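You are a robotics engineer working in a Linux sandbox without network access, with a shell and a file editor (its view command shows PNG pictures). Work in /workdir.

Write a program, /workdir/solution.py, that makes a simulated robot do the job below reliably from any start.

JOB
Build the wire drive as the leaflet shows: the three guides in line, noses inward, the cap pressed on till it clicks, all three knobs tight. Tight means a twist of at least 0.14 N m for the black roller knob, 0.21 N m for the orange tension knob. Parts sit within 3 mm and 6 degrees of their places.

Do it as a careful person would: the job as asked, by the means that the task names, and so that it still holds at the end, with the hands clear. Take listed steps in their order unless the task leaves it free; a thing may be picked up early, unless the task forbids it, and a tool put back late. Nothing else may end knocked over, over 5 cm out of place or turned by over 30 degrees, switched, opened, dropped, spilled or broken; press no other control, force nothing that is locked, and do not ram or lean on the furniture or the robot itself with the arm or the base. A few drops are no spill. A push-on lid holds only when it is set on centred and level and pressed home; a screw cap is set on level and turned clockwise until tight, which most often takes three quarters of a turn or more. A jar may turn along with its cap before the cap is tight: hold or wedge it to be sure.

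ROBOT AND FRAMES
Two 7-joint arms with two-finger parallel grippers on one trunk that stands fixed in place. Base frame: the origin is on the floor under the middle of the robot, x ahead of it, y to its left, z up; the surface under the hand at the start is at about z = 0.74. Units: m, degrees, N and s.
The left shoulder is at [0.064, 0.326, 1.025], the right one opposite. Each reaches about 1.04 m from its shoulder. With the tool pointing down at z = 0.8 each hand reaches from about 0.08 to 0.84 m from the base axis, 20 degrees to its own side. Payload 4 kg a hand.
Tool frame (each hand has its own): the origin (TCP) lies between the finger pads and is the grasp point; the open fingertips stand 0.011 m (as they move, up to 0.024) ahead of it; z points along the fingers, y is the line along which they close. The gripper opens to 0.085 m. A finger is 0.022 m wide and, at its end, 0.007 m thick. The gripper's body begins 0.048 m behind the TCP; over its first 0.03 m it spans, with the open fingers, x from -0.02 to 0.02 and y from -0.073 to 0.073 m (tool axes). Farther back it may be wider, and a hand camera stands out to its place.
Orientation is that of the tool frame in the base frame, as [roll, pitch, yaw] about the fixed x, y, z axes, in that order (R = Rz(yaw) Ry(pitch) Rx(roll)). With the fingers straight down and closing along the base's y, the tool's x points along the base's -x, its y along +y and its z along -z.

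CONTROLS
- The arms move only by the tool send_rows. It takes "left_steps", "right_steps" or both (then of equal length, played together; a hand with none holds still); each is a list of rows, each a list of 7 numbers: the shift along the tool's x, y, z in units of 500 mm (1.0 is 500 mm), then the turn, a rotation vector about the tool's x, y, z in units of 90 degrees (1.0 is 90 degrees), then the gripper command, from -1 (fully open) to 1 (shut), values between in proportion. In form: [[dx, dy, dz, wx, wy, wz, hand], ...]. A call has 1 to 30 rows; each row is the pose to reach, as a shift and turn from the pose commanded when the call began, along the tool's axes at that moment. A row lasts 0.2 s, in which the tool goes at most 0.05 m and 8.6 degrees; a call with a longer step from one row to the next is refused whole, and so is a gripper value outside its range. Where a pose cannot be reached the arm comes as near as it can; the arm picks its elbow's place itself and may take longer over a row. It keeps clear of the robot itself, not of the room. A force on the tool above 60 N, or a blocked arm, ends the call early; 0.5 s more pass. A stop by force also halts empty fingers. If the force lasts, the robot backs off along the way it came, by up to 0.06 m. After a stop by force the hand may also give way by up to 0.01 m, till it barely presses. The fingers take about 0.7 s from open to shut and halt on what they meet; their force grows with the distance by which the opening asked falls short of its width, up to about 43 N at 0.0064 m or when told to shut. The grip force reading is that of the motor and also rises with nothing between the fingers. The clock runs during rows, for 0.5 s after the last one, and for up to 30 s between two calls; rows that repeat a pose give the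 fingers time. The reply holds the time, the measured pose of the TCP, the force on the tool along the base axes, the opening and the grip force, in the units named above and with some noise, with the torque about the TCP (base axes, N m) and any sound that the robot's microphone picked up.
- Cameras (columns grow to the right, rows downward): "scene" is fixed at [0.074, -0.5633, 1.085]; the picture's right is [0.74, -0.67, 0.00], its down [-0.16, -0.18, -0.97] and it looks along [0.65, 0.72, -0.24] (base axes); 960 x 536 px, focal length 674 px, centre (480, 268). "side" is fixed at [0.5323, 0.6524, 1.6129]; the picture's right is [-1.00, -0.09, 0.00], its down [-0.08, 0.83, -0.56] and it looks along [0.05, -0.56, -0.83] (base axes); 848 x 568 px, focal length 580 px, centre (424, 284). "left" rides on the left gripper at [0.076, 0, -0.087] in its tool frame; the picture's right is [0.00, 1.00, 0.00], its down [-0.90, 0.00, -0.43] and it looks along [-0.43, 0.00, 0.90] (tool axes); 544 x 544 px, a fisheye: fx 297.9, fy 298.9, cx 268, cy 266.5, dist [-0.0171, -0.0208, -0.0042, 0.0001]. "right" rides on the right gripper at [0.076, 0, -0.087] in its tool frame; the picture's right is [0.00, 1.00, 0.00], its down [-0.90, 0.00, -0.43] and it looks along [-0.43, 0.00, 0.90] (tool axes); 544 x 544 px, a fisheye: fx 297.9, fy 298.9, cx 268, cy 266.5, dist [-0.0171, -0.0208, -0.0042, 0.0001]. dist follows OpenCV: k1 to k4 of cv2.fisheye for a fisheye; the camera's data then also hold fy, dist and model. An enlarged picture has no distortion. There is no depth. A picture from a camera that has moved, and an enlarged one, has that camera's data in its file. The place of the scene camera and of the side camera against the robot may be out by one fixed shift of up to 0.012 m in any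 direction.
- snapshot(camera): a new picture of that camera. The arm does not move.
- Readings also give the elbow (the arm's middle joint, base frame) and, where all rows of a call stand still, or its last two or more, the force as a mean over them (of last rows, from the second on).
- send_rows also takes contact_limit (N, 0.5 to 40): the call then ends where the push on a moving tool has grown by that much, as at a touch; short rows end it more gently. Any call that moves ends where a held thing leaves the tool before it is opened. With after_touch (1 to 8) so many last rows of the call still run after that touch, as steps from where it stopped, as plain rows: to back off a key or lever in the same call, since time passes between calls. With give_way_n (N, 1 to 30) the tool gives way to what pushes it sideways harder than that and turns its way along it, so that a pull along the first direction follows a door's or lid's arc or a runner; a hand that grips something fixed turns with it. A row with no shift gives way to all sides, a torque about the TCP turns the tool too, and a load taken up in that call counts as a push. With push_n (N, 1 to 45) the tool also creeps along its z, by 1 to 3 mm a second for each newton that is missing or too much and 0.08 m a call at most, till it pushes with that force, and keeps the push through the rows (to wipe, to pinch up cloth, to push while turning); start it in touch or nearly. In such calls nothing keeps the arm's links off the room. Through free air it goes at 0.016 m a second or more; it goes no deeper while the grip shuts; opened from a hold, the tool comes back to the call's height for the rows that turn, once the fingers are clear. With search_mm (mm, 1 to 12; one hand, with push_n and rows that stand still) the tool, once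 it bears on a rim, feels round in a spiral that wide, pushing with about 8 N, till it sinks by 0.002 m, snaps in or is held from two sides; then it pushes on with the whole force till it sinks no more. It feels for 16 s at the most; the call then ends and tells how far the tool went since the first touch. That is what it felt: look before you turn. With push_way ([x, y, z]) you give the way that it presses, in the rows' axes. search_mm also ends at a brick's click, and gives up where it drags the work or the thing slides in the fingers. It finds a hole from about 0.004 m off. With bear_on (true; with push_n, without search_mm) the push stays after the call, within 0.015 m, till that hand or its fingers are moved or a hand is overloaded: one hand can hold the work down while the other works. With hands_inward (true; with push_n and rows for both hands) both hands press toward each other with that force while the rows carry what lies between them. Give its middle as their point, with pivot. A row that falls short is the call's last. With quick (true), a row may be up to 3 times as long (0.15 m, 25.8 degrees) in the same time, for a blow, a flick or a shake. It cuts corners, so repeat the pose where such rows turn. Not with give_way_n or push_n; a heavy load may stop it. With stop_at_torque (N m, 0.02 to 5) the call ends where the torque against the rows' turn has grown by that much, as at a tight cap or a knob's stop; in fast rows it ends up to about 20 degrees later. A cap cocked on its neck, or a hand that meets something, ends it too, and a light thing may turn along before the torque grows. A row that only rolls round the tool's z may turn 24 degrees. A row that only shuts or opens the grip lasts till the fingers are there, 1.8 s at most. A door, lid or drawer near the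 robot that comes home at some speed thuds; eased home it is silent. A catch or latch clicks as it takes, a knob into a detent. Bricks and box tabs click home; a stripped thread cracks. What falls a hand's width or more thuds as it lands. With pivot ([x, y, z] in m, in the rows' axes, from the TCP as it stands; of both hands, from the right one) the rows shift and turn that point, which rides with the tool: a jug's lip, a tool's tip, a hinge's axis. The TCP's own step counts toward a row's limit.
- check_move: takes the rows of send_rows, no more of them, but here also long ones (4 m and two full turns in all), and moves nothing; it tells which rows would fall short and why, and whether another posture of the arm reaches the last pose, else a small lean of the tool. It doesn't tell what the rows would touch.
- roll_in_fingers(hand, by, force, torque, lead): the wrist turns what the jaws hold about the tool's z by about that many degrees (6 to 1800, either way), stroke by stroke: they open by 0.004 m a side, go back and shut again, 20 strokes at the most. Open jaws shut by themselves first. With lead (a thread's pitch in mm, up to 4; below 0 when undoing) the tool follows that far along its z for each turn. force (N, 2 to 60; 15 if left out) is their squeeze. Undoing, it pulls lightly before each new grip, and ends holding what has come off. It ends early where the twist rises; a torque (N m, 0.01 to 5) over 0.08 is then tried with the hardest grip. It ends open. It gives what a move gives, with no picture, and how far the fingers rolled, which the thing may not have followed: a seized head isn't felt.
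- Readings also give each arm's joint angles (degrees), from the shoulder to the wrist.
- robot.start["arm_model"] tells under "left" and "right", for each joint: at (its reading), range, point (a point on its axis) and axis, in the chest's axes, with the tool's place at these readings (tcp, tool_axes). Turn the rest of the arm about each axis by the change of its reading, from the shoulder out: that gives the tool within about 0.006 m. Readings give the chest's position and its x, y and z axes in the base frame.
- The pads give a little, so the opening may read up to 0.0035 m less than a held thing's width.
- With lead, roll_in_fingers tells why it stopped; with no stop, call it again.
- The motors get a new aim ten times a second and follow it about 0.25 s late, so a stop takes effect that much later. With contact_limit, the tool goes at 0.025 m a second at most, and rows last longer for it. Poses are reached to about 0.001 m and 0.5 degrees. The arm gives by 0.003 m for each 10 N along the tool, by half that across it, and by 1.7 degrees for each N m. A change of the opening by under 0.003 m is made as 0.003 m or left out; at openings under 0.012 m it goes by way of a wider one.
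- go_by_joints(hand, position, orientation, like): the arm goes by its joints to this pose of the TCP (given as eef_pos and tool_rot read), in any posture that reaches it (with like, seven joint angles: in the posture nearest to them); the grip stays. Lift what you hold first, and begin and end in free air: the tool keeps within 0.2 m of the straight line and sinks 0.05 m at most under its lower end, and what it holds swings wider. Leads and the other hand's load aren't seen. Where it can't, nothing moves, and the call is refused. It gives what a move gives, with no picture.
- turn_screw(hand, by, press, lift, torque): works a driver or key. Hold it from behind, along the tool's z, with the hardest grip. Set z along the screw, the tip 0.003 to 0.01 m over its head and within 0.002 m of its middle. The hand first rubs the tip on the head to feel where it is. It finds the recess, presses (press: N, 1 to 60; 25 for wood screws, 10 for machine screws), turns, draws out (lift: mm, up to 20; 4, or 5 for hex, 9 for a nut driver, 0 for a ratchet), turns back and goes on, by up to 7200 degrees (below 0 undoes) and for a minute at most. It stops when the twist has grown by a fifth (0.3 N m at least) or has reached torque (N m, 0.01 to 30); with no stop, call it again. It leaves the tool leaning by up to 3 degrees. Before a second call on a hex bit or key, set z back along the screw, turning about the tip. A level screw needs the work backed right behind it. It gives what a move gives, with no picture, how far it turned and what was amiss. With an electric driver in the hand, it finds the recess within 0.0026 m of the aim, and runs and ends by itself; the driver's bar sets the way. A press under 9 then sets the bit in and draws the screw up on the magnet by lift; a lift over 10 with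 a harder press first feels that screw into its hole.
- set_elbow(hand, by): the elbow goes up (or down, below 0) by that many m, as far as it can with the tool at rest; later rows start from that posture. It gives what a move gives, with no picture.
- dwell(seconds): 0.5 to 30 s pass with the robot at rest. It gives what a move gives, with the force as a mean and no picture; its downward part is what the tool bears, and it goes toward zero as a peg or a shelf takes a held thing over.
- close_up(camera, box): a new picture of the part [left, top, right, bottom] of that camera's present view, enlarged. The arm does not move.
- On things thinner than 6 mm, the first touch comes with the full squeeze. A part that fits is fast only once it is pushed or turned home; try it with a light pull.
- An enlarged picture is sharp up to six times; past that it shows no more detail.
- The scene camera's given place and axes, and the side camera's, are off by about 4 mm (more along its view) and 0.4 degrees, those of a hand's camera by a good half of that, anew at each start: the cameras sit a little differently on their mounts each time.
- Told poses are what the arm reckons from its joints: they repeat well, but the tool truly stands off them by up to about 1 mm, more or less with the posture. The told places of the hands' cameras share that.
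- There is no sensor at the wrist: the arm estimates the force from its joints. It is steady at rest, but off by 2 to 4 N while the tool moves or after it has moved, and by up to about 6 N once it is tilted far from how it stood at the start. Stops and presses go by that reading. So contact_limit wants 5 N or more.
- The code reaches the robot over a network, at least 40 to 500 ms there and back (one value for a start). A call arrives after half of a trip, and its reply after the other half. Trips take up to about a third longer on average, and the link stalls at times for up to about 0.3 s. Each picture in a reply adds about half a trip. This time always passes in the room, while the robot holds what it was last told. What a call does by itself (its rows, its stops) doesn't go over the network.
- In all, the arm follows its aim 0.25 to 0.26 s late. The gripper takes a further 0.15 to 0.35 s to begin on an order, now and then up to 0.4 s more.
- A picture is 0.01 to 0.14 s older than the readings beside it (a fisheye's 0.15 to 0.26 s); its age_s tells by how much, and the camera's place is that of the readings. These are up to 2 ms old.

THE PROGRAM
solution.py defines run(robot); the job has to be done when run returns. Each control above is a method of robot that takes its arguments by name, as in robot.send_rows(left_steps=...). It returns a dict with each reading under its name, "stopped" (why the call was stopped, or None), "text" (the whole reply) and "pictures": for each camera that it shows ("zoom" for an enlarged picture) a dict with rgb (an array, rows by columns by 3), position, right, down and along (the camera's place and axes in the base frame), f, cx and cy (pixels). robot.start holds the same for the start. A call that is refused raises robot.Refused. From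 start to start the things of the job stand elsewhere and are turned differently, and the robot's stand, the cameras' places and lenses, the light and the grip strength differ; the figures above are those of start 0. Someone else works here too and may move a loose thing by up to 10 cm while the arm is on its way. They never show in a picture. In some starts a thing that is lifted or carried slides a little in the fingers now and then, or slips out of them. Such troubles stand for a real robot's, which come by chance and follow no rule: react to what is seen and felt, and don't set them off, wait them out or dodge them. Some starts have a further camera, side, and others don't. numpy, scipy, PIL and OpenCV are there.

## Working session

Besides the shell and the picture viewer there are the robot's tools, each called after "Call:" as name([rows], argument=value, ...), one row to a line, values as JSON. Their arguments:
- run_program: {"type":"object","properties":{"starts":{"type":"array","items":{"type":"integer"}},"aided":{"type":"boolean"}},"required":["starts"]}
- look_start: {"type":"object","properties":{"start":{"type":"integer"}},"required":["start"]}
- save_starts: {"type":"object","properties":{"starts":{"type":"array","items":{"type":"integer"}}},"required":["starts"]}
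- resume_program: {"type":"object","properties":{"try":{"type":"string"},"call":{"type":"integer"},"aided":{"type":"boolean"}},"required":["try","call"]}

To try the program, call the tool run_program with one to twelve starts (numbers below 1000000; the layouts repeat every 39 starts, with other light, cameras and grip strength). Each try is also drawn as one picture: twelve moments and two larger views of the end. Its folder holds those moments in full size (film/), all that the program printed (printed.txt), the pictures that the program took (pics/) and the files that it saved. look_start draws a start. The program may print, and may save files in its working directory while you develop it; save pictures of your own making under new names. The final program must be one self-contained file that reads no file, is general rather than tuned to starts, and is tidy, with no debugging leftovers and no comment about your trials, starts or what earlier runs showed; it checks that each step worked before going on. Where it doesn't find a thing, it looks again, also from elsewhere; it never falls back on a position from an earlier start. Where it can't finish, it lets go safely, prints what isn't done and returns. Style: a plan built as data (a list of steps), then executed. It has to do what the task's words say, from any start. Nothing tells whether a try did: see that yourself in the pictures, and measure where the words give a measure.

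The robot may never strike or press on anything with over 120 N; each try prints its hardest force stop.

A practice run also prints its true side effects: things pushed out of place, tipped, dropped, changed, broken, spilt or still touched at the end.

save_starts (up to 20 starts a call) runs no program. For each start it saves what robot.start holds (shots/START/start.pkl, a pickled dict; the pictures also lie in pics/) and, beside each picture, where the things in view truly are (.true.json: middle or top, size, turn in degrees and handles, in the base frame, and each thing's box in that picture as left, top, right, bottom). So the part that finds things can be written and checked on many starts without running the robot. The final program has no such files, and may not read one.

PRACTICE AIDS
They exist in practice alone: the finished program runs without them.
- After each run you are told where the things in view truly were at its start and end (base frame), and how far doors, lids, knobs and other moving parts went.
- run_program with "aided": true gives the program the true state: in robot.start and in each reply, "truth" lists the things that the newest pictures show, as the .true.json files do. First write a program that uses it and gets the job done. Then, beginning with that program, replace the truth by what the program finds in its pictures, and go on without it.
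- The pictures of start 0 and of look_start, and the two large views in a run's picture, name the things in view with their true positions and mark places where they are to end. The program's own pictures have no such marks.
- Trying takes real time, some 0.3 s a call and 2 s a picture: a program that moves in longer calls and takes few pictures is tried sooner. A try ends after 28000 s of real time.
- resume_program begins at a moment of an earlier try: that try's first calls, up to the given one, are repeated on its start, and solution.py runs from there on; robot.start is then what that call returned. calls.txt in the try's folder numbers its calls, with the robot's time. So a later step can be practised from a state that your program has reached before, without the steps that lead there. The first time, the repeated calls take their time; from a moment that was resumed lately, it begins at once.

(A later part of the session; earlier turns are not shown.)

```bash
cd /workdir; cat src/h_job.py
```

```text
# ---------------------------------------------------------------- the job

HOVER = 60.0  # a carried part's foot over the plate
PROUD = 4.5  # a part that stands higher than this over its rest has not gone on
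DETOUR = 6.0  # what it costs to put a part down and take it anew
ATTEMPTS = 12
SURVEY = [(570, 190), (800, 200), (800, 470), (550, 470), (570, -50), (760, -50), (790, -320), (550, -320)]
FAR_SIDE = [(930, 450), (930, 150), (930, -200)]


@dataclass(eq=False)
class Part:
    """A loose part."""
    kind: Kind
    pose: np.ndarray


Load = namedtuple("Load", "arm kind hold held")  # held: the tool's pose in the part's frame, as seen


class Job:
    def __init__(self, robot):
        self.sounds = []
        self.arms = [Arm(robot, side, self.sounds) for side in ("left", "right")]
        self.active, self.load = self.arms[0], None
        self.base, self.bench, self.parts, self.seated = None, Bench(), [], []
        self.doubts = []  # points near which a missing part may be
        self.failures = []  # the routes that did not get the present part

    # ---- what is known

    def fitted(self, but=None):
        return [(place.kind.shape, self.base @ place.seat) for place in self.seated if place is not but]

    def bodies(self, but=None):
        built = [] if self.base is None else [(BASE, self.base), *self.fitted(but)]
        return built + [(part.kind.shape, part.pose) for part in self.parts if part is not but]

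    def loose(self, kind):
        return [part for part in self.parts if part.kind is kind]

    def missing(self):
        needed = [place.kind for place in PLACES if place not in self.seated]
        return [kind for kind in KINDS if len(self.loose(kind)) < needed.count(kind)]

    def complete(self):
        return self.base is not None and not self.missing()

    def clear_height(self):
        """The height of the TCP at which an empty hand passes over all."""
        top = max([38.5] + [place.seat[2, 3] + place.kind.height for place in self.seated])
        return TABLE + PLATE + top + (65 if self.missing() else 40)

    def park(self, arm):
        arm.travel(arm.upright([330, 1.45 * arm.shoulder[1], HIGH], np.clip(arm.roll, -90, 90)), HIGH)

    def arm_for(self, spot):
        return min(self.arms, key=lambda arm: norm(arm.shoulder[:2] - spot[:2]) - 60 * (arm is self.active))

    def use(self, arm):
        if arm is not self.active:
            self.park(self.active)
        self.active = arm

    # ---- finding things

    def scan(self, spot, roll=0):
        """Looks down on the table from over the spot, notes what has come or gone, and gives the new blobs."""
        arm = self.arm_for(spot)
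        self.use(arm)
        if self.load is None:
            arm.fingers(OPEN, wait=False)
        tool = arm.upright([*spot, HIGH], roll) @ shift(x=-arm.mount[0, 3])
        arm.travel(arm.peering(tool), self.clear_height())
        overview = Overview(arm.snapshot())
        if self.base is None:
            for fit in (locate_base(overview.view, guess, [], 8, 6) for guess in overview.base_guesses()):
                if fit.score > 0.35:
                    self.base = level(fit.pose, TABLE + PLATE)
        if self.load is not None:
            return []
        self.bench.note(overview, self.base)
        self.parts = [part for part in self.parts if not overview.empty_at(part.pose[:3, 3], part.kind.radius + 4)]
        new = []
        for blob in overview.blobs(self.bodies()):
            if distances(blob.point[None], self.bodies())[0] > 3 and all(norm(blob.point - b.point) > 12 for b in new):
                new.append(blob)
                self.identify(arm, blob)
        return new

    def identify(self, arm, blob):
        """Takes an enlarged picture of a blob and notes the part that explains it best, if any does."""
        view = arm.look(around(shift(*blob.point), 45 if blob.area > 1500 else 30, -10, 20))
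        found = []
        for kind in KINDS:
            mismatch = norm(blob.colour - kind.colour)
            if mismatch < 1.0 and blob.area > 0.6 * kind.radius ** 2:
                rise = (view.eye[2] - TABLE - 0.55 * kind.height) / (view.eye[2] - blob.point[2])
                x, y, _ = view.eye + rise * (blob.point - view.eye) - kind.shape.middle
                pose, score, count = locate(view, kind, shift(x, y, TABLE), self.bodies(), 13, 180)
                score -= 0.25 * max(0, mismatch - 0.25)
                if score > (0.42 if kind.folds > 20 else 0.58):
                    found.append((count * (score - 0.3), Part(kind, pose)))
        if found:
            part = max(found, key=lambda f: f[0])[1]
            if part.kind in self.missing() and all(norm(gap(part.pose, p.pose)[:2]) > 14 for p in self.parts):
                self.parts.append(part)

    def lookouts(self, near):
        """Spots to look from, with the wrist's roll: all over the table, round the base, and all over again."""
        def nearest(spots):
            return spots if near is None else sorted(spots, key=lambda spot: norm(near[:2] - spot))

        yield from ((spot, 0) for spot in nearest(SURVEY + FAR_SIDE))
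        if self.base is not None:
            ring = apply(self.base, [(150, 0, 0), (0, 130, 0), (-150, 0, 0), (0, -130, 0)])[:, :2]
            yield from ((spot, roll) for roll in (0, 110) for spot in nearest(list(ring)))
        for roll in (100, -100):
            yield from ((spot, roll) for spot in nearest(list(product((420, 660), (400, 160, -80, -320)))))

    def search(self, found, near=None):
        for spot, roll in self.lookouts(near):
            if found():
                break
            self.scan(spot, roll)
        return found()

    def circle(self, arm, areas, stations=((-110, 0), (0, 0), (110, 0))):
        """Pictures of each area (a set of points) from several sides; a station is the wrist's roll and a height."""
        self.use(arm)
        arm.fingers(OPEN, wait=False)
        way = 1 if arm.roll < 0 else -1
        for roll, rise in stations:
            tool = arm.upright([*np.vstack(areas).mean(0)[:2], self.clear_height() + rise], way * roll) @ shift(x=-15)
            arm.travel(arm.peering(tool), self.clear_height())
            yield [arm.look(points) for points in areas]

    def calibrate(self, arm):
        """Finds how the camera sits on the hand, from views of the base."""
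        sights, start = [], self.base
        for view, in self.circle(arm, [around(start, 75, 0, 20)], ((-110, 5), (0, 60), (0, 0), (110, 5))):
            pose, score, _ = locate_base(view, start, [], 12, 3)
            if score < 0.35:
                self.base = None
                raise Trouble("the base is not where it was")
            sights.append((view, inv(view.camera) @ pose))
        sigma = np.array([2.5, 2.5, 2.5, 0.3, 0.3, 0.3, 5, 5, 0.5, 0.01, 0.01, 3])

        def model(x, i):
            return sights[i][0].tool @ nudged(arm.told_mount, x[:6]), nudged(start, x[6:])

        def misfit(x):
            poses = [model(x, i) for i in range(len(sights))]
            errors = [gap(inv(camera) @ base, seen) for (camera, base), (_, seen) in zip(poses, sights)]
            return np.r_[np.ravel(np.array(errors) / (0.3, 0.3, 0.5, 1, 1, 0.3)), x / sigma]

        x = least_squares(misfit, np.zeros(12)).x
        x = adjust([(view, BASE, []) for view, _ in sights], model, x, sigma, (1.5, 1, 0.7, 0.5))
        arm.mount, self.base = nudged(arm.told_mount, x[:6]), nudged(start, x[6:])

    def survey(self):
        """Finds the base and the parts, and calibrates the hand cameras."""
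        self.park(self.arms[1])
        self.active = self.arms[0]
        for spot in SURVEY:
            self.scan(spot)
        self.search(self.complete)
        if self.base is None:
            raise Trouble("the base is not to be seen")
        for arm in sorted(self.arms, key=lambda arm: arm is not self.active):
            self.calibrate(arm)

    def sight_base(self, arm):
        """Takes the base's pose anew from where the hand is, which cancels the arm's own errors there."""
        others = self.fitted()
        if self.load is not None:
            others.append((self.load.kind.shape, arm.tool @ inv(self.load.held)))
        pose, score, _ = locate_base(arm.look(around(self.base, 80, 0, 20)), self.base, others, 3, 0)
        if score < 0.35:
            self.base = None
            raise Trouble("the base is not where it was")
        self.base = pose

    # ---- choosing arms and holds

    @contextmanager
    def trying(self, route):
        """Notes the route as one that has failed if there is trouble."""
        try:
            yield
        except Trouble:
            self.failures.append(route)
            raise

    def mistrust(self, arm, hold):
        return sum((failed.arm is arm) + (failed.hold.grip == hold.grip) * (1 + 2 * (failed.hold.tilt == hold.tilt))
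                   for failed in self.failures)

    def route(self, kind, part, targets, turning=False):
        """The best arm and hold to take the part, if one is given, and to put it in one of the target poses."""
        best, obstacles = Route(np.inf), [*self.bodies(but=part), (UNDER_PLATE, self.base)]
        moves = [shift(z=min(60, TABLE + PLATE + HOVER - targets[0][2, 3]))]
        moves += [about(targets[0][:3, 3], angle) for angle in (-50, 50) if turning]
        for hold, arm in product(holds(kind), self.arms):
            cost = (abs(hold.tilt) / 4 + 2 * DETOUR * (turning and hold.tilt != 0)
                    + 0.7 * kind.grips.index(hold.grip) + 0.5 * (arm is not self.active) + self.mistrust(arm, hold))
            take = Stance(0, arm.tool)
            if cost < best.cost and isinstance(part, Part):
                take = best_stance(arm, [part.pose @ S @ hold.tool for S in kind.likenesses], hold.grip.width + 14,
                                   [shift(z=45)], obstacles, self.bench, 12, arm.roll)
            if cost + take.cost < best.cost:
                put = best_stance(arm, [T @ hold.tool for T in targets], hold.grip.width + 4, moves, obstacles,
                                  self.bench, 4, 90 if turning else arm.wrist_roll(take.tool))
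                if cost + take.cost + put.cost < best.cost:
                    best = Route(cost + take.cost + put.cost, arm, hold, take.tool, put.tool)
        return best

    def approaches(self, spot):
        """The level directions from which a hand can lean far over to take what lies on the spot."""
        ways = [spot @ turn(z=a) for a in range(0, 360, 15)]
        leaning = [shift(z=5) @ turn(y=60) @ DOWN @ turn(z=flip) @ shift(x=9, z=-25) for flip in (0, 180)]
        costs = [min(best_stance(arm, T @ leaning, 22, [shift(z=50)], self.bodies(), self.bench, 4).cost
                     for arm in self.arms) for T in ways]
        costs = np.minimum(costs, 20)
        costs += (np.roll(costs, 1) + np.roll(costs, -1)) / 2
        return np.array([T[:3, 0] for T, cost in zip(ways, costs) if cost <= np.percentile(costs, 25)])

    def landing(self, arm, kind, hold, spot, approaches, limit=np.inf):
        """The best stance in which to put a held part down on the spot: standing if that can be, else with its
        top toward one of the approaches, so that it can be stood up next."""
        best = Stance(limit, None)
        for cost, rest in rests(kind, hold.grip):
            drop = max(0.0, 2.5 - apply(rest @ hold.tool, hand_points(hold.grip.width))[:, 2].min())
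            cost += drop
            if cost < best.cost and drop < 7:
                poses = [spot @ turn(z=a) @ shift(z=drop) @ rest for a in range(0, 360, 15)]
                poses = [T for T in poses if abs(T[2, 2]) > 0.5 or max(approaches @ T[:3, 2]) > 0.99]
                stance = best_stance(arm, [T @ hold.tool for T in poses], hold.grip.width + 5, [shift(z=45)],
                                     self.bodies(), self.bench, 10)
                if cost + stance.cost < best.cost:
                    best = Stance(cost + stance.cost, stance.tool)
        return best

    def rescue_route(self, kind, pose, play, skew):
        """The best arm and hold to take a part in any pose, and to put it down nearer to standing. The fingers
        come wider than it by the play, and may be askew to it, so that it turns as they shut."""
        best, spot, obstacles = Route(np.inf), self.free_spot(45), self.bodies()
        approaches, poses = self.approaches(spot), [kind.squared(pose) @ S for S in kind.likenesses]
        for (cost, hold), arm in product(wide_holds(kind), self.arms):
            cost += self.mistrust(arm, hold)
            if cost + 20 * hold.grip.axial < best.cost:
                tools = [nudged(T @ hold.tool, [0, 0, 0, 0, 0, a]) for T in poses for a in {-skew, skew}]
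                take = best_stance(arm, tools, hold.grip.width + play, [shift(z=50)], obstacles, self.bench, play / 2)
                if cost + take.cost < best.cost:
                    put = self.landing(arm, kind, hold, spot, approaches, best.cost - cost - take.cost)
                    if put.tool is not None:
                        best = Route(cost + take.cost + put.cost, arm, hold, take.tool, put.tool)
        return best

    def seats(self, place):
        return [self.base @ place.seat @ S for S in place.kind.likenesses]

    def free_spot(self, radius):
        """A bare place with room around it, well inside the table, and in reach of both arms if there is one."""
        cells = GRID[::5, ::5][self.bench.vacant[::5, ::5]]
        points = np.c_[cells, np.full(len(cells), TABLE + 5)]
        inside = self.bench.distance(points)
        room = np.min([distances(points, self.bodies()), distances(points, [(UNDER_PLATE, self.base)]) - 25,
                       inside + 10], axis=0) - radius
        reach = np.max([norm(cells - arm.shoulder[:2]) for arm in self.arms], axis=0)
        merit = np.minimum(room, 20) * 4 + np.minimum(room, 50) - np.maximum(reach - 660, 0) / 2 - reach / 50
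        return shift(*cells[np.argmax(merit + np.minimum(inside, 220) / 15)], TABLE)

    # ---- handling

    def grasp(self, arm, hold, tool, tolerance):
        """Feels its way to that pose and shuts the fingers; checks the width of what they hold."""
        if arm.move(tool @ shift(z=-1), 5, contact_limit=8):
            raise Trouble("the hand met something on its way down")
        arm.settle(tool)
        arm.fingers(0)
        if abs(arm.opening - hold.grip.width) > tolerance:
            raise Trouble("the fingers did not close on it as they should")

    def take(self, part, route):
        """Takes a close look at the part, grips it and checks the grip."""
        arm, kind, width = route.arm, part.kind, route.hold.grip.width
        self.use(arm)
        arm.fingers(width + 14, wait=False)
        with self.trying(route):
            arm.travel(shift(z=42) @ route.take, self.clear_height())
        self.parts.remove(part)
        self.doubts = [part.pose[:3, 3]]
        view = arm.look(around(part.pose, kind.radius + 10, 0, kind.height))
< truncated lines 295-418 >
...(self, arm, place):
        """Notes the part as seated if a picture shows it so."""
        kind, seat = place.kind, self.base @ place.seat @ shift(z=place.rest)
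        view = arm.look(around(seat, kind.radius + 10, 0, kind.height))
        pose, score, _ = locate(view, kind, seat, self.bodies(), 3, 180 if kind.folds > 2 else 8)
        error = gap(seat, pose)
        if score < 0.35 or norm(error[:2]) > 2.8:
            self.doubts.insert(0, seat[:3, 3])
            raise Trouble("it is not on its seat")
        if kind.folds in (1, 2) and abs(error[5]) > 4:
            self.parts.append(Part(kind, pose))
            raise Trouble("it is not in line")
        self.seated.append(place)
        self.doubts, self.failures = [], []

    def reach_for(self, place, kind, opening, rise):
        """Brings a hand over a seated part; gives the route and the tool's pose at the part."""
        route = self.route(kind, place, self.seats(place), place.tight > 0)
        if route.cost == np.inf:
            raise Hopeless("no hand can get at it")
        arm, in_base = route.arm, inv(self.base) @ route.put
        self.use(arm)
        arm.fingers(opening, wait=False)
        arm.travel(shift(z=rise) @ route.put, self.clear_height())
        self.sight_base(arm)
        return route, self.base @ in_base

    # ---- parts that have gone missing

    def examine(self, kind, middles, hints):
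        """The best sighting of a part in the tiles with those middles, from three sides."""
        areas = [around(shift(*middle), TILE + 0.7 * kind.radius, -15, 15) for middle in middles]
        views = list(zip(*self.circle(self.arm_for(np.mean(middles, 0)), areas)))
        for part in self.parts:  # a falling part may have shoved its neighbours
            if norm(part.pose[:3, 3] - middles[0]) < TILE + part.kind.radius:
                fit = max((locate(view, part.kind, part.pose, [], 20, 180) for view in views[0]), key=lambda f: f.score)
                part.pose = fit.pose if fit.score > 0.55 and fit.count > 100 else part.pose
        found, missed = [], [apply(route.take, (0, 0, fingertip(route.hold.grip.width))) for route in self.failures]
        for middle in middles:
            score, pose = find_fallen(views.pop(0), kind, middle, self.bodies(), hints)
            found.append(Sighting(score - 0.08 * sum(norm(p - apply(pose, kind.centre)) < 25 for p in missed), pose))
        return ranked(found)[0]

    def confirm(self, part):
        """The pose of a newly seen part, going by a closer look from three sides."""
        self.parts.remove(part)
        score, pose = self.examine(part.kind, [apply(part.pose, part.kind.centre)], [part.pose])
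        if score < 0.3:
            return part.pose
        pose = part.kind.righted(pose)
        if lean(pose) > 20 or pose[2, 3] > TABLE + 6:
            return pose
        return shift(*(apply(pose, part.kind.centre) - apply(part.pose, part.kind.centre))[:2]) @ part.pose

    def hunt(self, kind):
        """The pose of a missing part. The longer nothing better shows, the less clear a sighting may be."""
        near = self.doubts[0] if self.doubts else self.active.tool[:3, 3]
        lookouts = [*((doubt[:2], 0) for doubt in self.doubts), *self.lookouts(near)]
        plate_turn = 0 if norm(near[:2] - self.base[:2, 3]) < 160 else len(lookouts) - 1
        patience = min(5 + 8 * len(self.failures), len(lookouts) - 1)
        place = next(place for place in PLACES if place not in self.seated)
        best, examined = Sighting(0.0, None), []
        for n, (spot, roll) in enumerate(lookouts):
            blobs = self.scan(spot, roll)
            if kind not in self.missing():
                return self.confirm(self.loose(kind)[-1])
            for blob in sorted(blobs, key=lambda blob: norm(blob.point - near)):
                if (best.score < 0.55 and norm(blob.colour - kind.colour) < 0.6 and blob.area < 2 * kind.outline
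                        and self.bench.distance(blob.point[None])[0] > 0
                        and all(norm(blob.point - point) > 15 for point in examined)):
                    examined.append(blob.point)
                    best = ranked([best, self.examine(kind, [blob.point], [])])[0]
            if n == plate_turn and best.score < 0.55:
                hints = [self.base @ place.seat @ shift(z=place.rest)] if place.kind is kind else []
                best = ranked([best, self.examine(kind, apply(self.base, OVER_PLATE), hints)])[0]
            if best.score > np.interp(n, (0, patience), (0.55, 0.3)):
                return best.pose
        raise Hopeless(f"the {kind.name} is not to be seen")

    def rescue(self, kind, pose):
        """Takes a part that lies in any pose, and puts it on the table: standing, or at least nearer to that."""
        for play, skew in ((8, 0), (3, 0), (12, 15), (20, 30)):
            route = self.rescue_route(kind, pose, play, skew)
            if route.arm is not None:
                break
        else:
            if not self.make_room(Part(kind, pose)):
                raise Hopeless(f"no hand can get at the {kind.name}")
            self.doubts = [pose[:3, 3]]
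            return
        arm, self.doubts = route.arm, [pose[:3, 3]]
        self.use(arm)
        arm.fingers(route.hold.grip.width + play, wait=False)
        with self.trying(route):
            arm.travel(route.take @ shift(z=-45), self.clear_height())
            self.grasp(arm, route.hold, route.take, 3.5)
            self.load = Load(arm, kind, route.hold, route.hold.tool)
            self.draw_out(shift(z=40) @ arm.tool if pose[2, 3] > TABLE + PLATE / 2 else arm.tool @ shift(z=-45))
        self.set_down(route.put)

    def gather(self):
        """Finds the missing parts; one that has toppled or lies on the base is stood on the table."""
        for _ in range(ATTEMPTS):
            if not self.missing():
                return
            kind, place = self.missing()[0], next(place for place in PLACES if place not in self.seated)
            pose = kind.righted(self.hunt(kind))
            errors = np.array([gap(seat, pose) for seat in self.seats(place)])
            error = errors[norm(errors[:, 3:]).argmin()]
            if lean(pose) < 12 and pose[2, 3] < TABLE + 5:
                self.parts.append(Part(kind, level(pose, TABLE)))
            elif (kind is place.kind and norm(error[:2]) < 2.8 and error[2] < place.rest + PROUD and lean(pose) < 8
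                  and (kind.folds not in (1, 2) or abs(error[5]) < 4)):
                self.seated.append(place)
            else:
                self.rescue(kind, pose)
        raise Hopeless(f"the {kind.name} cannot be made to stand")

    # ---- turning knobs

    def leeway(self, arm, place, tool):
        """How far the tool can swing from that pose about a knob's axis, clockwise (below 0) and the other way."""
        axis, limits = (self.base @ place.seat)[:3, 3], []
        points, obstacles = hand_points(place.kind.grips[0].width + 8), self.bodies(but=place)
        for way in (-1, 1):
            angle = 0
            while abs(angle) < 170:
                T = about(axis, angle + 5 * way) @ tool
                if (arm.spare_reach(T) < 5 or way * arm.wrist_roll(T) > 155
                        or distances(apply(T, points), obstacles).min() < 0.5):
                    break
                angle += 5 * way
            limits.append(angle)
        return limits

    def swing(self, arm, place, tool, angle, gripping):
        """Swings the hand about a knob's axis to that angle from the pose; tells whether the twist stopped it."""
        axis, start = (self.base @ place.seat)[:3, 3], arm.swung(tool)
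        rows = 30 if gripping else 2 + int(abs(angle - start) / 7)
        poses = [about(axis, a) @ tool for a in np.linspace(start, angle, rows + 1)[1:]]
        return arm.follow(poses, stop_at_torque=place.tight + 0.16) if gripping else arm.glide(poses)

    def stroke(self, arm, place, tool, start, end):
        """Grips the knob with the hand swung to one angle, and turns it to the other."""
        self.swing(arm, place, tool, start, False)
        arm.fingers(0)
        for _ in range(3 if slant(tool) > 2 else 1):  # as a leaning arm sets off, its friction may pass for a twist
            stiff = self.swing(arm, place, tool, end, True)
            if start - arm.swung(tool) > 10:
                break
        arm.fingers(place.kind.grips[0].width + 8)
        return stiff

    def sight_knob(self, arm, place):
        """A knob's pose in the base's frame, with its height."""
        kind, seat, others = place.kind, self.base @ place.seat, self.bodies(but=place)
        view = arm.look(around(seat, kind.radius + 6, 0, kind.height))
        pose = locate(view, kind, seat, others, 6, 180).pose
        return refine(view, kind.shape, pose, (3, 3, 3, 0.01, 0.01, 3), others, depth=0.01).pose

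    def holds_fast(self, arm, place, hold, tool):
        """Whether the knob is down, and stays as it is under well over its twist or the slipping hardest grip."""
        fold, before = 360 / place.kind.folds, self.sight_knob(arm, place)
        if before[2, 3] > (self.base @ place.seat)[2, 3] + 4:
            return False
        ahead, back = self.leeway(arm, place, tool)
        start = np.clip(arm.swung(tool), ahead + 1.25 * fold, back - fold / 2)
        start += wrap(heading(before) - heading(tool @ inv(hold.tool)) - start, fold)
        self.stroke(arm, place, tool, start, start - 0.75 * fold)
        return abs(wrap(heading(self.sight_knob(arm, place)) - heading(before), fold)) < fold / 7

    # ---- the plan's actions

    def seat(self, place):
        """Brings a part to its seat, by way of a free spot where one hold will not do well for both ends."""
        kind, turning = place.kind, place.tight > 0

        def choose():
            routes = [(part, self.route(kind, part, self.seats(place), turning)) for part in self.loose(kind)]
            return min(routes, key=lambda r: r[1].cost)

        self.gather()
        if place in self.seated:
            return
        if place.covers:
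            self.align(place.covers)
        part, route = choose()
        if route.cost > DETOUR and route.cost > DETOUR + self.route(kind, None, self.seats(place), turning).cost:
            if not self.relay(part, heading(self.base @ place.seat)):
                self.parts.remove(part)
                self.rescue(kind, part.pose)
                self.gather()
            part, route = choose()
        if route.cost == np.inf:
            raise Trouble("no hand can bring it to its seat")
        self.take(part, route)
        self.insert(place, route.put)
        self.check_seat(route.arm, place)

    def align(self, place):
        """Looks whether a seated part is still in line, and seats it anew if not."""
        if place not in self.seated:
            return self.seat(place)
        route, _ = self.reach_for(place, place.kind, 40, 40)
        self.seated.remove(place)
        return self.check_seat(route.arm, place)

    def press(self, place):
        """Pushes the cap home with the shut fingers."""
        top = place.kind.height
        route, tool = self.reach_for(place, replace(place.kind, grips=[Grip(0, 0, top, top)]), 0, 35)
        arm = route.arm
        arm.settle(shift(z=6) @ tool)
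        arm.move(shift(z=-3) @ tool, 1, contact_limit=8)
        arm.follow([arm.tool] * 12, push_n=32, push_way=arm.down)
        home = arm.tool[2, 3] < tool[2, 3] + 2
        arm.rise(35)
        if not (home or any("snap" in sound or "click" in sound for sound in self.sounds)):
            raise Trouble("it has not clicked")

    def screw(self, place):
        """Turns a knob down till it is tight."""
        route, tool = self.reach_for(place, place.kind, place.kind.grips[0].width + 10, 28)
        arm, tool = route.arm, shift(z=place.rest / 3) @ tool
        arm.settle(shift(z=26) @ tool)
        if arm.move(shift(z=1) @ tool, 4, contact_limit=8):
            raise Trouble("the hand met something on its way down")
        turns = 0
        while turns < 4 * place.rest / PITCH:
            if route.hold.tilt:
                ahead, back = self.leeway(arm, place, tool)
                back = min(back, ahead + 170)
                stiff = self.stroke(arm, place, tool, back, ahead) or turns > place.rest / PITCH - 1
                turns += max(back - ahead, 60) / 360
            else:
                stiff = arm.call("roll_in_fingers", hand=arm.side, by=1800, lead=PITCH, torque=place.tight + 0.08)
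                turns += max(arm.reply.get("fingers rolled", 0), 180) / 360
                arm.settle(about(tool[:3, 3], arm.swung(tool)) @ tool, 0.5)
            if stiff and self.holds_fast(arm, place, route.hold, tool):
                return arm.rise(28)
        raise Trouble("it does not get tight")

    # ---- running the plan

    def free_hand(self):
        """Takes the hand up from whatever it was at, and puts down what it holds."""
        arm = self.active
        if self.load is not None and arm.tool[2, 3] < self.clear_height():
            self.draw_out(arm.drawn_in(shift(z=12) @ arm.tool, 3))
        if self.load is not None and arm.opening < self.load.hold.grip.width - 3:
            self.doubts.insert(0, arm.tool[:3, 3])
            self.load = None
        if self.load is None:
            arm.fingers(min(OPEN, max(arm.opening + 6, OPEN * (1 - arm.command) / 2)))
        arm.rise(self.clear_height() - arm.tool[2, 3])
        if self.base is None and not self.search(lambda: self.base is not None, arm.tool[:3, 3]):
            raise Hopeless("the base is not to be seen")
        if self.load is not None:
            self.put_away()

    def persist(self, name, action, *arguments):
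        """Tries an action till it has worked."""
        for attempt in range(ATTEMPTS):
            try:
                if attempt:
                    self.free_hand()
                return action(*arguments)
            except MISHAPS as trouble:
                print(f"{name}: {trouble}")
        raise Hopeless(f"{name} has failed too often")

    def withdraw(self):
        """Lets go of everything and takes the hand out of the way."""
        for move in (self.free_hand, self.free_hand, lambda: self.park(self.active)):
            try:
                move()
            except (Hopeless, *MISHAPS) as trouble:
                print(f"withdrawing: {trouble}")


def run(robot):
    job, steps = Job(robot), [(f"{action} the {place.kind.name}", action, place) for action, place in PLAN]
    try:
        job.persist("look the bench over", job.survey)
        while steps:
            name, action, place = steps[0]
            job.persist(name, getattr(job, action), place)
            steps.pop(0)
    except Hopeless as reason:
        print(f"Stopped: {reason}.")
    job.withdraw()
    print(f"Not done: {', '.join(name for name, *_ in steps)}." if steps else "The wire drive is built.")
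```

```bash
cd /workdir; sed -n 285,425p src/h_job.py
```

```text
    def take(self, part, route):
        """Takes a close look at the part, grips it and checks the grip."""
        arm, kind, width = route.arm, part.kind, route.hold.grip.width
        self.use(arm)
        arm.fingers(width + 14, wait=False)
        with self.trying(route):
            arm.travel(shift(z=42) @ route.take, self.clear_height())
        self.parts.remove(part)
        self.doubts = [part.pose[:3, 3]]
        view = arm.look(around(part.pose, kind.radius + 10, 0, kind.height))
        pose, score, _ = locate(view, kind, part.pose, self.bodies(), 8, 9)
        if score < 0.3 or abs(gap(part.pose, pose)[5]) > 15:
            self.parts += [Part(kind, pose)] if score > 0.6 else []
            raise Trouble("it does not stand as it seemed to")
        tool = pose @ inv(part.pose) @ route.take
        with self.trying(route):
            arm.glide(arm.line(shift(z=42) @ tool))
            self.grasp(arm, route.hold, tool, 2.5)
        view = arm.look(around(pose, kind.radius + 5, 0, kind.height))
        guess = level(view.tool @ inv(route.hold.tool), pose[2, 3])
        pose, score, _ = locate(view, kind, guess, self.bodies(), 3, 2 if kind.folds == 1 else 9)
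        if score < 0.35 or norm(gap(guess, pose)[:2]) > 3 or abs(gap(guess, pose)[5]) > 90:
            pose = guess
        self.load = Load(arm, kind, route.hold, inv(pose) @ view.tool)

    def check_hold(self):
        """Looks how the part sits in the fingers; allows for it having slid along them."""
        arm, kind, hold, held = self.load
        if arm.opening < hold.grip.width - 3:
            raise Trouble("it has left the fingers")
        view = arm.look(around(arm.tool @ inv(held), kind.radius + 5, 0, kind.height))
        was, others = view.tool @ inv(held), self.bodies()
        turns = np.linspace(-0.4, 0.4, 5) * 360 / kind.folds if kind.folds > 2 else [0]
        slid = match(view, kind.shape, [was @ turn(z=a) for a in turns], others, 7, 0.5,
                     ((0, 0, 1), view.tool[:3, 1] / 4))
        kept, slid = (refine(view, kind.shape, T, (0.3, 0.3, 3, 1.5, 1.5, 3), others) for T in (was, slid))
        now, score, _ = slid if slid.score > kept.score + 0.1 else kept
        slide = gap(was, now)
        if score < 0.3 or lean(now) > 4 or abs(slide[2]) > (1.5 if hold.tilt else 6.5):
            raise Trouble("it has slid in the fingers")
        if abs(slide[2]) > 1:
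            self.load = self.load._replace(held=shift(z=-slide[2]) @ held)

    def carry(self, tool):
        """Lifts the held part over all, and brings it to that pose of the tool."""
        arm, kind, _, held = self.load
        below = max(T[2, 3] - apply(T @ inv(held), kind.shape.points)[:, 2].min() for T in (arm.tool, tool))
        arm.travel(tool, TABLE + PLATE + HOVER + below)

    def let_go(self):
        arm, width = self.load.arm, self.load.hold.grip.width
        self.load = None
        arm.fingers(width + 5)

    def draw_out(self, tool):
        """Brings the hand with its part gently to that pose; lets go of a part that is caught."""
        arm = self.load.arm
        if arm.move(tool, 4, contact_limit=15) and arm.opening > self.load.hold.grip.width - 3.5:
            self.doubts.insert(0, arm.tool[:3, 3])
            self.let_go()
            raise Trouble("it is caught")

    def set_down(self, tool):
        """Puts the held part on the table, and gives its pose there."""
        arm, _, _, held = self.load
        self.bench.claim(tool)
        self.carry(shift(z=45) @ tool)
        arm.move(shift(z=-2) @ tool, 4, contact_limit=8)
        if arm.tool[2, 3] > tool[2, 3] + 12:
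            raise Trouble("the free spot is taken")
        pose = arm.tool @ inv(held)
        self.doubts = [pose[:3, 3]]
        self.let_go()
        arm.glide(arm.line(arm.drawn_in(arm.tool @ shift(z=-45), 3), 10))
        return pose

    def put_away(self):
        """Puts what the hand holds on a free spot."""
        arm, kind, hold, held = self.load
        self.use(arm)
        spot = self.free_spot(45)
        stance = self.landing(arm, kind, hold._replace(tool=held), spot, self.approaches(spot))
        if stance.tool is None:
            self.bench.claim(spot)
            raise Trouble("there is no room to put it down")
        self.set_down(stance.tool)

    def relay(self, part, angle):
        """Moves a part to a free spot, with that heading if it can; tells whether a hand could do so."""
        spot = self.free_spot(part.kind.radius) @ turn(z=angle)
        for angles, limit in (([0], DETOUR), (range(0, 360, 15), np.inf)):
            route = self.route(part.kind, part, [spot @ turn(z=a) for a in angles])
            if route.cost < limit:
                self.take(part, route)
                self.parts.append(Part(part.kind, level(self.set_down(route.put), TABLE)))
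                return True
        return False

    def make_room(self, blocked):
        """Moves a neighbour away from a part that no hand can get at; tells whether it could."""
        near = sorted(self.parts, key=lambda part: norm(gap(part.pose, blocked.pose)[:2]))
        self.parts.append(blocked)
        try:
            return any(self.relay(part, 0) for part in near if norm(gap(part.pose, blocked.pose)[:2]) < 90)
        finally:
            self.parts.remove(blocked)

    def insert(self, place, put):
        """Brings the held part over its seat and lowers it there; a knob is started on its thread."""
        arm, _, hold, _ = self.load
        seat = inv(self.base) @ put @ inv(hold.tool)
        self.carry(shift(z=HOVER - seat[2, 3]) @ put)
        self.sight_base(arm)
        self.check_hold()
        tool = self.base @ seat @ self.load.held
        arm.glide(arm.line(shift(z=place.entry + 8) @ tool))
        arm.settle(shift(z=place.entry + 2) @ tool)
        self.sounds.clear()
        bottom = tool[2, 3] + place.rest
        arm.move(shift(z=place.rest - 2) @ tool, 2, contact_limit=10)
        if arm.tool[2, 3] > bottom + 2:
            arm.follow([arm.tool] * 3, push_n=10, search_mm=4, push_way=arm.down)
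            arm.move(shift(z=bottom - 2 - arm.tool[2, 3]) @ arm.tool, 2, contact_limit=10)
        self.check_hold()
        if (arm.tool @ inv(self.load.held))[2, 3] > (self.base @ seat)[2, 3] + place.rest + PROUD:
            raise Trouble("it does not go on")
        if place.tight:
            self.swing(arm, place, arm.tool, self.leeway(arm, place, arm.tool)[0], True)
        self.let_go()
        arm.rise(HOVER - seat[2, 3] - place.rest)
        if place.tight:
            self.sight_base(arm)

    def check_seat(self, arm, place):
        """Notes the part as seated if a picture shows it so."""
        kind, seat = place.kind, self.base @ place.seat @ shift(z=place.rest)
        view = arm.look(around(seat, kind.radius + 10, 0, kind.height))
        pose, score, _ = locate(view, kind, seat, self.bodies(), 3, 180 if kind.folds > 2 else 8)
        error = gap(seat, pose)
        if score < 0.35 or norm(error[:2]) > 2.8:
            self.doubts.insert(0, seat[:3, 3])
```

```bash
cd /workdir; cat src/a_head.py src/e_arm.py src/g_plan.py
```

```text
"""Builds the wire drive of the leaflet with two arms and their hand cameras.

Lengths are in mm and angles in degrees. A pose is a 4 x 4 matrix in the robot's base frame, unless its
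name says otherwise. Things are found by fitting the edges of their models to enlarged pictures.
"""
from collections import namedtuple
from contextlib import contextmanager
from copy import copy, deepcopy
from dataclasses import dataclass, replace
from functools import cached_property, lru_cache
from itertools import product

import cv2
import numpy as np
from scipy.optimize import least_squares
from scipy.spatial.transform import Rotation

# ---------------------------------------------------------------- poses


def shift(x=0.0, y=0.0, z=0.0):
    T = np.eye(4)
    T[:3, 3] = x, y, z
    return T


def turn(x=0.0, y=0.0, z=0.0):
    T = np.eye(4)
    T[:3, :3] = Rotation.from_rotvec([x, y, z], degrees=True).as_matrix()
    return T


def inv(T):
    return np.linalg.inv(T)


def apply(T, points):
    return np.asarray(points, float) @ T[:3, :3].T + T[:3, 3]


def nudged(T, d):
    """T shifted by d[:3] and turned about its own origin by d[3:], both along the base axes."""
    N = turn(*d[3:]) @ T
    N[:3, 3] = T[:3, 3] + d[:3]
    return N


def rotvec(T):
    return Rotation.from_matrix(T[:3, :3]).as_rotvec(degrees=True)


def gap(A, B):
    """The nudge that takes A to B."""
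    return np.r_[B[:3, 3] - A[:3, 3], rotvec(B @ inv(A))]


def norm(v):
    return np.linalg.norm(v, axis=-1)


def unit(v):
    return v / (norm(v)[..., None] + 1e-12)


def wrap(angle, period=360.0):
    return (angle + period / 2) % period - period / 2


def heading(T):
    return np.degrees(np.arctan2(T[1, 0], T[0, 0]))


def lean(T):
    return np.degrees(np.arccos(np.clip(T[2, 2], -1, 1)))


def level(T, z):
    """The pose stood upright at that height."""
    return shift(T[0, 3], T[1, 3], z) @ turn(z=heading(T))


def about(point, angle):
    """The turn about the upright line through the point."""
    return shift(*point) @ turn(z=angle) @ shift(*-np.array(point))


def around(T, radius, low, high):
    """The corners of a box in the frame T."""
    return apply(T, list(product((-radius, radius), (-radius, radius), (low, high))))


# ---------------------------------------------------------------- the arms

DOWN = np.diag([-1.0, 1.0, -1.0, 1.0])  # fingers down, the camera on the robot's side
OPEN = 85.0
HIGH = 1000.0  # the TCP while the table is looked over


class Trouble(Exception):
    """Something did not go as it should; the step may be tried again."""


class Hopeless(Exception):
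    """The job cannot be finished."""


MISHAPS = (Trouble, ValueError, cv2.error)  # the latter two come of a fit that has run wild


def fingertip(opening):
    """How far the fingertips stand ahead of the TCP; they swing on links."""
    return np.sqrt(57.5 ** 2 - (opening / 2 - 5.7) ** 2) - 33.3


def hand_shape(opening):
    h, e = opening / 2, fingertip(opening)
    hand = Shape().solid(-17, 17, -45, 45, -100, -48)
    for x, y0, y1, z0, z1 in [(11, h, h + 7.5, e - 38, e), (7.5, h + 7.5, h + 13.6, e - 38, e - 4),
                              (19.5, h + 4, h + 19, e - 58, e - 39), (13.5, h + 19, h + 32, e - 58, e - 40),
                              (19.5, 8, max(68, h + 33), -100, e - 58)]:
        hand.solid(-x, x, y0, y1, z0, z1).solid(-x, x, -y1, -y0, z0, z1)
    return hand


@lru_cache
def hand_points(opening):
    """Points on the hand's outside, with its wrist and camera and the room that it needs to back off."""
    bulky = [(-40, 40, -40, 40, -180, -95), (58, 100, -16, 16, -163, -78), (-58, -30, -16, 16, -165, -76),
             (-19.5, 19.5, -68, 68, -145, -100), (-45, 45, -45, 45, -360, -180)]
    points = []
    for box in hand_shape(opening).boxes + bulky:
        pitch = 3.8 if box[5] > 0 else 9 if box[5] > -50 else 14
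        ticks = [np.linspace(a, b, 2 + int((b - a) / pitch)) for a, b in zip(box[0::2], box[1::2])]
        grid = np.array(list(product(*ticks)))
        on_faces = np.isclose(grid, box[0::2]) | np.isclose(grid, box[1::2])
        points.append(grid[(on_faces.sum(1) > 1) | np.isclose(grid[:, 2], box[5])])
    return np.vstack(points)


def slant(tool):
    return 180 - lean(tool)


def hand_yaw(tool):
    return np.degrees(np.arctan2(-tool[0, 1], tool[1, 1]))


def camera_pose(picture):
    T = shift(*np.multiply(picture["position"], 1000))
    T[:3, :3] = Rotation.from_matrix(np.c_[picture["right"], picture["down"], picture["along"]]).as_matrix()
    return T


class Arm:
    def __init__(self, robot, side, sounds):
        self.robot, self.side, self.sounds, self.reply, self.command = robot, side, sounds, robot.start, -1.0
        model = robot.start["arm_model"][side]
        joints = (np.array(model["point"]) + robot.start["chest position"]) * 1000
        self.shoulder = np.r_[joints[0, :2], joints[1, 2]]
        self.links = norm(joints[3] - joints[1]), norm(joints[5] - joints[3])
        self.hand_length = norm(self.tool[:3, 3] - joints[5])
        self.senses = np.sign(model["axis"][0][2]), -np.sign(np.dot(model["axis"][6], self.tool[:3, 2]))
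        self.lens = robot.start["pictures"][side]
        self.mount = self.told_mount = inv(self.tool) @ camera_pose(self.lens)
        self.hindered = False

    def call(self, control, **arguments):
        """Runs one of the robot's controls; tells why it stopped early, if it did."""
        try:
            self.reply = getattr(self.robot, control)(**arguments)
        except self.robot.Refused as refusal:
            raise Trouble(f"{control} was refused: {refusal}") from refusal
        self.sounds.append(str(self.reply.get("heard", "")))
        return self.reply["stopped"]

    def read(self, name):
        return np.array(self.reply[f"{self.side}_{name}"])

    @property
    def tool(self):
        T = shift(*self.read("eef_pos") * 1000)
        T[:3, :3] = Rotation.from_euler("xyz", self.read("tool_rot"), degrees=True).as_matrix()
        return T

    @property
    def opening(self):
        return float(self.read("gripper_width")) * 1000

    @property
    def down(self):
        """Straight down, in the tool's axes."""
        return (-self.tool[2, :3]).tolist()

    def to_wrist(self, tool):
        return tool[:3, 3] - self.hand_length * tool[:3, 2] - self.shoulder

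    def spare_reach(self, tool):
        return sum(self.links) - norm(self.to_wrist(tool))

    def azimuth(self, tool):
        d = self.to_wrist(tool)
        return np.degrees(np.arctan2(d[1], d[0]))

    def posture(self, tool):
        """The joint angles for that pose with the elbow up. The last is 0 with the camera away from the shoulder."""
        d, (a, b) = self.to_wrist(tool), self.links
        elbow = np.arccos(np.clip((d @ d - a * a - b * b) / (2 * a * b), -1, 1))
        rise = np.arctan2(norm(d[:2]), d[2]) - np.arctan2(b * np.sin(elbow), a + b * np.cos(elbow))
        M = turn(y=-np.degrees(rise + elbow)) @ turn(z=-self.azimuth(tool)) @ tool
        wrist = np.arctan2(M[1, 2], M[0, 2]), np.arccos(np.clip(M[2, 2], -1, 1)), np.arctan2(M[2, 1], M[2, 0])
        return np.r_[self.azimuth(tool), np.degrees([rise, 0, elbow, *wrist])]

    def wrist_roll(self, tool):
        return self.posture(tool)[6]

    @property
    def roll(self):
        """The wrist's roll now, which may be past half a turn."""
        joint = self.senses[1] * self.read("joint angles")[6]
        return joint + wrap(self.wrist_roll(self.tool) - joint)

    def swung(self, tool):
        """How far the hand is turned from that pose about the upright, the way that the wrist has gone."""
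        rolled = self.roll - self.wrist_roll(tool)
        return rolled + wrap(hand_yaw(self.tool) - hand_yaw(tool) - rolled)

    def upright(self, point, roll):
        """The pose at that point with the fingers down and the wrist at that roll."""
        return shift(*point) @ turn(z=self.azimuth(shift(*point) @ DOWN) + roll - 180) @ DOWN

    def drawn_in(self, tool, spare=8.0):
        """The pose, if need be shifted level toward the shoulder till it is in reach."""
        d = self.to_wrist(tool)
        radius = np.sqrt((sum(self.links) - spare) ** 2 - d[2] ** 2)
        return shift(*d[:2] * min(0.0, radius / norm(d[:2]) - 1)) @ tool

    def peering(self, tool):
        """The pose for a look, drawn in; from well short of its place it leans outward to see that."""
        near = self.drawn_in(tool, 15)
        short = gap(near, tool)[:3]
        return nudged(near, np.r_[0, 0, 0, np.cross(unit(short), (0, 0, 1)) * np.clip(norm(short) / 4 - 5, 0, 30)])

    def follow(self, poses, **options):
        """Runs through the poses, one to a row; tells why it stopped early, if it did."""
        for first in range(0, len(poses), 30):
            here, rows = inv(self.tool), []
            if first:
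                here = inv(poses[first - 1])
            for T in poses[first:first + 30]:
                step = here @ T
                rows.append([*map(float, step[:3, 3] / 500), *map(float, rotvec(step) / 90), self.command])
            if self.call("send_rows", **{f"{self.side}_steps": rows}, **options):
                return self.reply["stopped"]
        return None

    def line(self, goal, pace=20.0, start=None):
        start = self.tool if start is None else start
        d = gap(start, goal)
        n = int(max(norm(d[:3]) / pace, norm(d[3:]) / 7.5)) + 1
        return [nudged(start, d * k / n) for k in range(1, n + 1)]

    def move(self, goal, pace=20.0, **options):
        return self.follow(self.line(goal, pace), **options)

    def glide(self, poses):
        """Follows a way on which nothing should stop the hand."""
        if self.follow(poses):
            raise Trouble(f"the {self.side} hand was {self.reply['stopped']}")

    def rise(self, by):
        if by > 0:
            self.glide(self.line(self.drawn_in(shift(z=by) @ self.tool, 3), 10))

    def settle(self, goal, within=0.25):
        """Moves to a near pose in free air, and corrects what the joints' friction leaves."""
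        for slack in (0, 0, 0.1, 0.2, 0.4, 0.7, 1.1, 1.5):
            self.glide(self.line(goal))
            error = gap(self.tool, goal)
            if max(norm(error[:2]) - within, abs(error[2]) - 0.7, norm(error[3:]) - 0.4) < slack:
                return
        self.fall_short()

    def fall_short(self):
        self.hindered = True
        raise Trouble(f"the {self.side} hand does not get to its pose")

    def travel(self, goal, height):
        """Up till the TCP is at that height, across with the wrist rolling the way that it can, and down."""
        q = self.read("joint angles")
        if self.hindered or self.command < 1 and (q[1] < -10 or abs(q[2]) > 45 or abs(q[4]) > 70):
            self.straighten()
        start = self.tool
        height = max(height, goal[2, 3])
        a, b = (self.drawn_in(shift(z=max(0.0, height - T[2, 3])) @ T) for T in (start, goal))
        swing = self.wrist_roll(b) + self.azimuth(b) - self.roll - self.azimuth(a)
        rest = gap(a, nudged(b, [0, 0, 0, 0, 0, -swing]))
        n = int(max(norm(rest[:3]) / 35, (abs(swing) + norm(rest[3:])) / 7)) + 2
        shares = np.arange(1, n + 1) / n
        across = [nudged(nudged(a, rest * s), [0, 0, 0, 0, 0, swing * s]) for s in shares]
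        for poses in ([self.line(a, 25)] if a[2, 3] > start[2, 3] + 1 else []) + [across]:
            for first in range(0, len(poses), 22):
                stops = [self.tool] + [self.drawn_in(T, 4) for T in poses[first:first + 22]]
                self.glide([T for here, there in zip(stops, stops[1:]) for T in self.line(there, 45, here)])
        if norm(gap(self.tool, b)[:3]) > 15:
            self.fall_short()
        self.settle(goal, 1.5)

    def straighten(self):
        """Takes the posture with the elbow up, in which no joint but the last is near its end."""
        self.hindered = False
        self.rise(HIGH - self.tool[2, 3])
        tool = self.drawn_in(self.upright([*self.tool[:2, 3], HIGH], np.clip(self.roll, -120, 120)), 15)
        like = self.posture(tool) * (self.senses[0], 1, 1, 1, 1, 1, self.senses[1])
        if self.tool[2, 3] > HIGH - 90:
            self.call("go_by_joints", hand=self.side, position=(tool[:3, 3] / 1000).tolist(), like=like.tolist(),
                      orientation=Rotation.from_matrix(tool[:3, :3]).as_euler("xyz", degrees=True).tolist())

    def fingers(self, opening, wait=True):
        """Opens to that width, now or with the next move; 0 grips with the full force."""
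        self.command = float(np.clip(1 - 2 * opening / OPEN, -1, 1))
        if wait:
            self.follow([self.tool] * 3)

    def view(self, picture):
        tool = camera_pose(picture) @ inv(self.told_mount)
        tool[:3, 3] = self.tool[:3, 3]
        return View(picture, tool, self.mount, max(self.opening, 0))

    def snapshot(self):
        return self.view(self.robot.snapshot(camera=self.side)["pictures"][self.side])

    def look(self, points):
        """An enlarged picture that takes in the points."""
        pixels = to_pixels(self.lens, apply(inv(self.tool @ self.mount), points))
        size = self.lens["rgb"].shape[0]
        half = np.clip(np.ptp(pixels, axis=0).max() / 2, size / 12, 0.33 * size)
        middle = (pixels.min(0) + pixels.max(0)) / 2 - size / 2
        middle *= min(1.0, (0.58 * size - 1.25 * half) / (norm(middle) + 1e-9))
        middle = np.clip(middle + size / 2, half + 2, size - half - 2)
        box = [int(v) for v in (*(middle - half), *(middle + half))]
        return self.view(self.robot.close_up(camera=self.side, box=box)["pictures"]["zoom"])


# ---------------------------------------------------------------- choosing how to hold a part

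Hold = namedtuple("Hold", "grip tilt tool")  # tool: the tool's pose in the part's frame
Stance = namedtuple("Stance", "cost tool")
Route = namedtuple("Route", "cost arm hold take put", defaults=(None,) * 4)
TILTS = (0, -5, 5, -10, 10, -15, 15, -20, 20, -30, 30)


def holds(kind):
    for tilt, grip in product(TILTS, kind.grips):
        dip = abs(np.sin(np.radians(tilt)))
        aside = np.sign(tilt) * min(4.0, 12 * dip)
        for flip in (0, 180) if kind.folds == 1 else (0,):
            yield Hold(grip, tilt, grip.frame @ shift(z=grip.low + (10 - abs(aside)) * dip) @ turn(z=flip)
                       @ DOWN @ turn(y=tilt) @ shift(x=aside, z=-fingertip(grip.width)))


@lru_cache
def wide_holds(kind):
    """Holds from all round for a part that has fallen, each with what speaks against it; the firmest first."""
    found, flips = [], (0, 180) if kind.folds == 1 else (0,)
    for grip, flip, tilt, depth, aside in product(kind.grips + kind.spare_grips, flips, range(-180, 180, 15),
                                                  (8, 5, 3, 1), (0, -6, 6, -9, 9)):
        tip, strip = fingertip(grip.width), np.arange(grip.low, grip.high + 0.1)
        tool = shift(z=strip.mean()) @ turn(z=flip) @ DOWN @ turn(y=tilt) @ shift(x=aside, z=depth - tip)
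        x, _, z = apply(inv(tool), strip[:, None] * (0, 0, 1)).T
        bearing, tool = np.sum((abs(x) < 9.5) & (z < tip - 1.5)), grip.frame @ tool
        if (bearing >= 4 and kind.shape.distance(apply(tool, hand_points(grip.width + 4))).min() > 1
                and hand_shape(grip.width + 4).distance(apply(inv(tool), kind.shape.points)).min() > 0):
            found.append((max(0, 8 - bearing) + (8 - depth) / 8 + (aside / 7) ** 2, Hold(grip, tilt, tool)))
    return sorted(found, key=lambda f: f[0])


def rests(kind, grip):
    """The steady ways to put a held part down, each with how far that is from standing."""
    for angle, cost in ((0, 0), (90, 20), (-90, 20), (180, 0 if kind.reversible else 40)):
        T = turn(z=grip.heading) @ turn(x=angle) @ turn(z=-grip.heading) @ shift(*-kind.centre)
        height = -apply(T, kind.shape.points)[:, 2].min()
        if height < 22:
            yield cost, shift(z=height) @ T


def best_stance(arm, tools, opening, moves, obstacles, bench, roomy, roll=0):
    """Of the tool poses the one that is best in reach, also after each of the moves, clear of the obstacles
    by about roomy, and near that roll of the wrist."""
    points, best = hand_points(opening), Stance(np.inf, None)
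    near = [(shape, T) for shape, T in obstacles if norm(T[:2, 3] - tools[0][:2, 3]) < 260 or shape is BASE]
    for tool in (tool for tool in tools if slant(tool) < 63):
        spare = min(arm.spare_reach(move @ tool) for move in [np.eye(4), *moves])
        azimuth, *_, elbow, twist, bend, wrist = arm.posture(tool)
        across = -np.sign(arm.shoulder[1]) * azimuth
        cost = (max(0, 25 - spare) / 10 + max(0, abs(wrist) - 140) / 8 + abs(wrist - roll) / 200
                + max(0, slant(tool) - 30) ** 2 / 300 + max(0, abs(twist) - 40) / 20
                + max(0, 35 - bend, bend - 90) / 10 + max(0, across - 62) / 4)
        if (spare > 5 and abs(wrist) < 165 and elbow < 138 and abs(twist) < 75 and 12 < bend < 104 and across < 75
                and cost < best.cost):
            hand = apply(tool, points)
            room = distances(hand, near).min() if hand[:, 2].min() > TABLE + 2 else 0
            cost += 8 * max(0, 1 - room / roomy) ** 2 if room > 0.1 * roomy else np.inf
            cost += np.clip(10 - bench.distance(hand).min(), 0, 60) / 8
            best = min(best, Stance(cost, tool), key=lambda stance: stance.cost)
    return best
```

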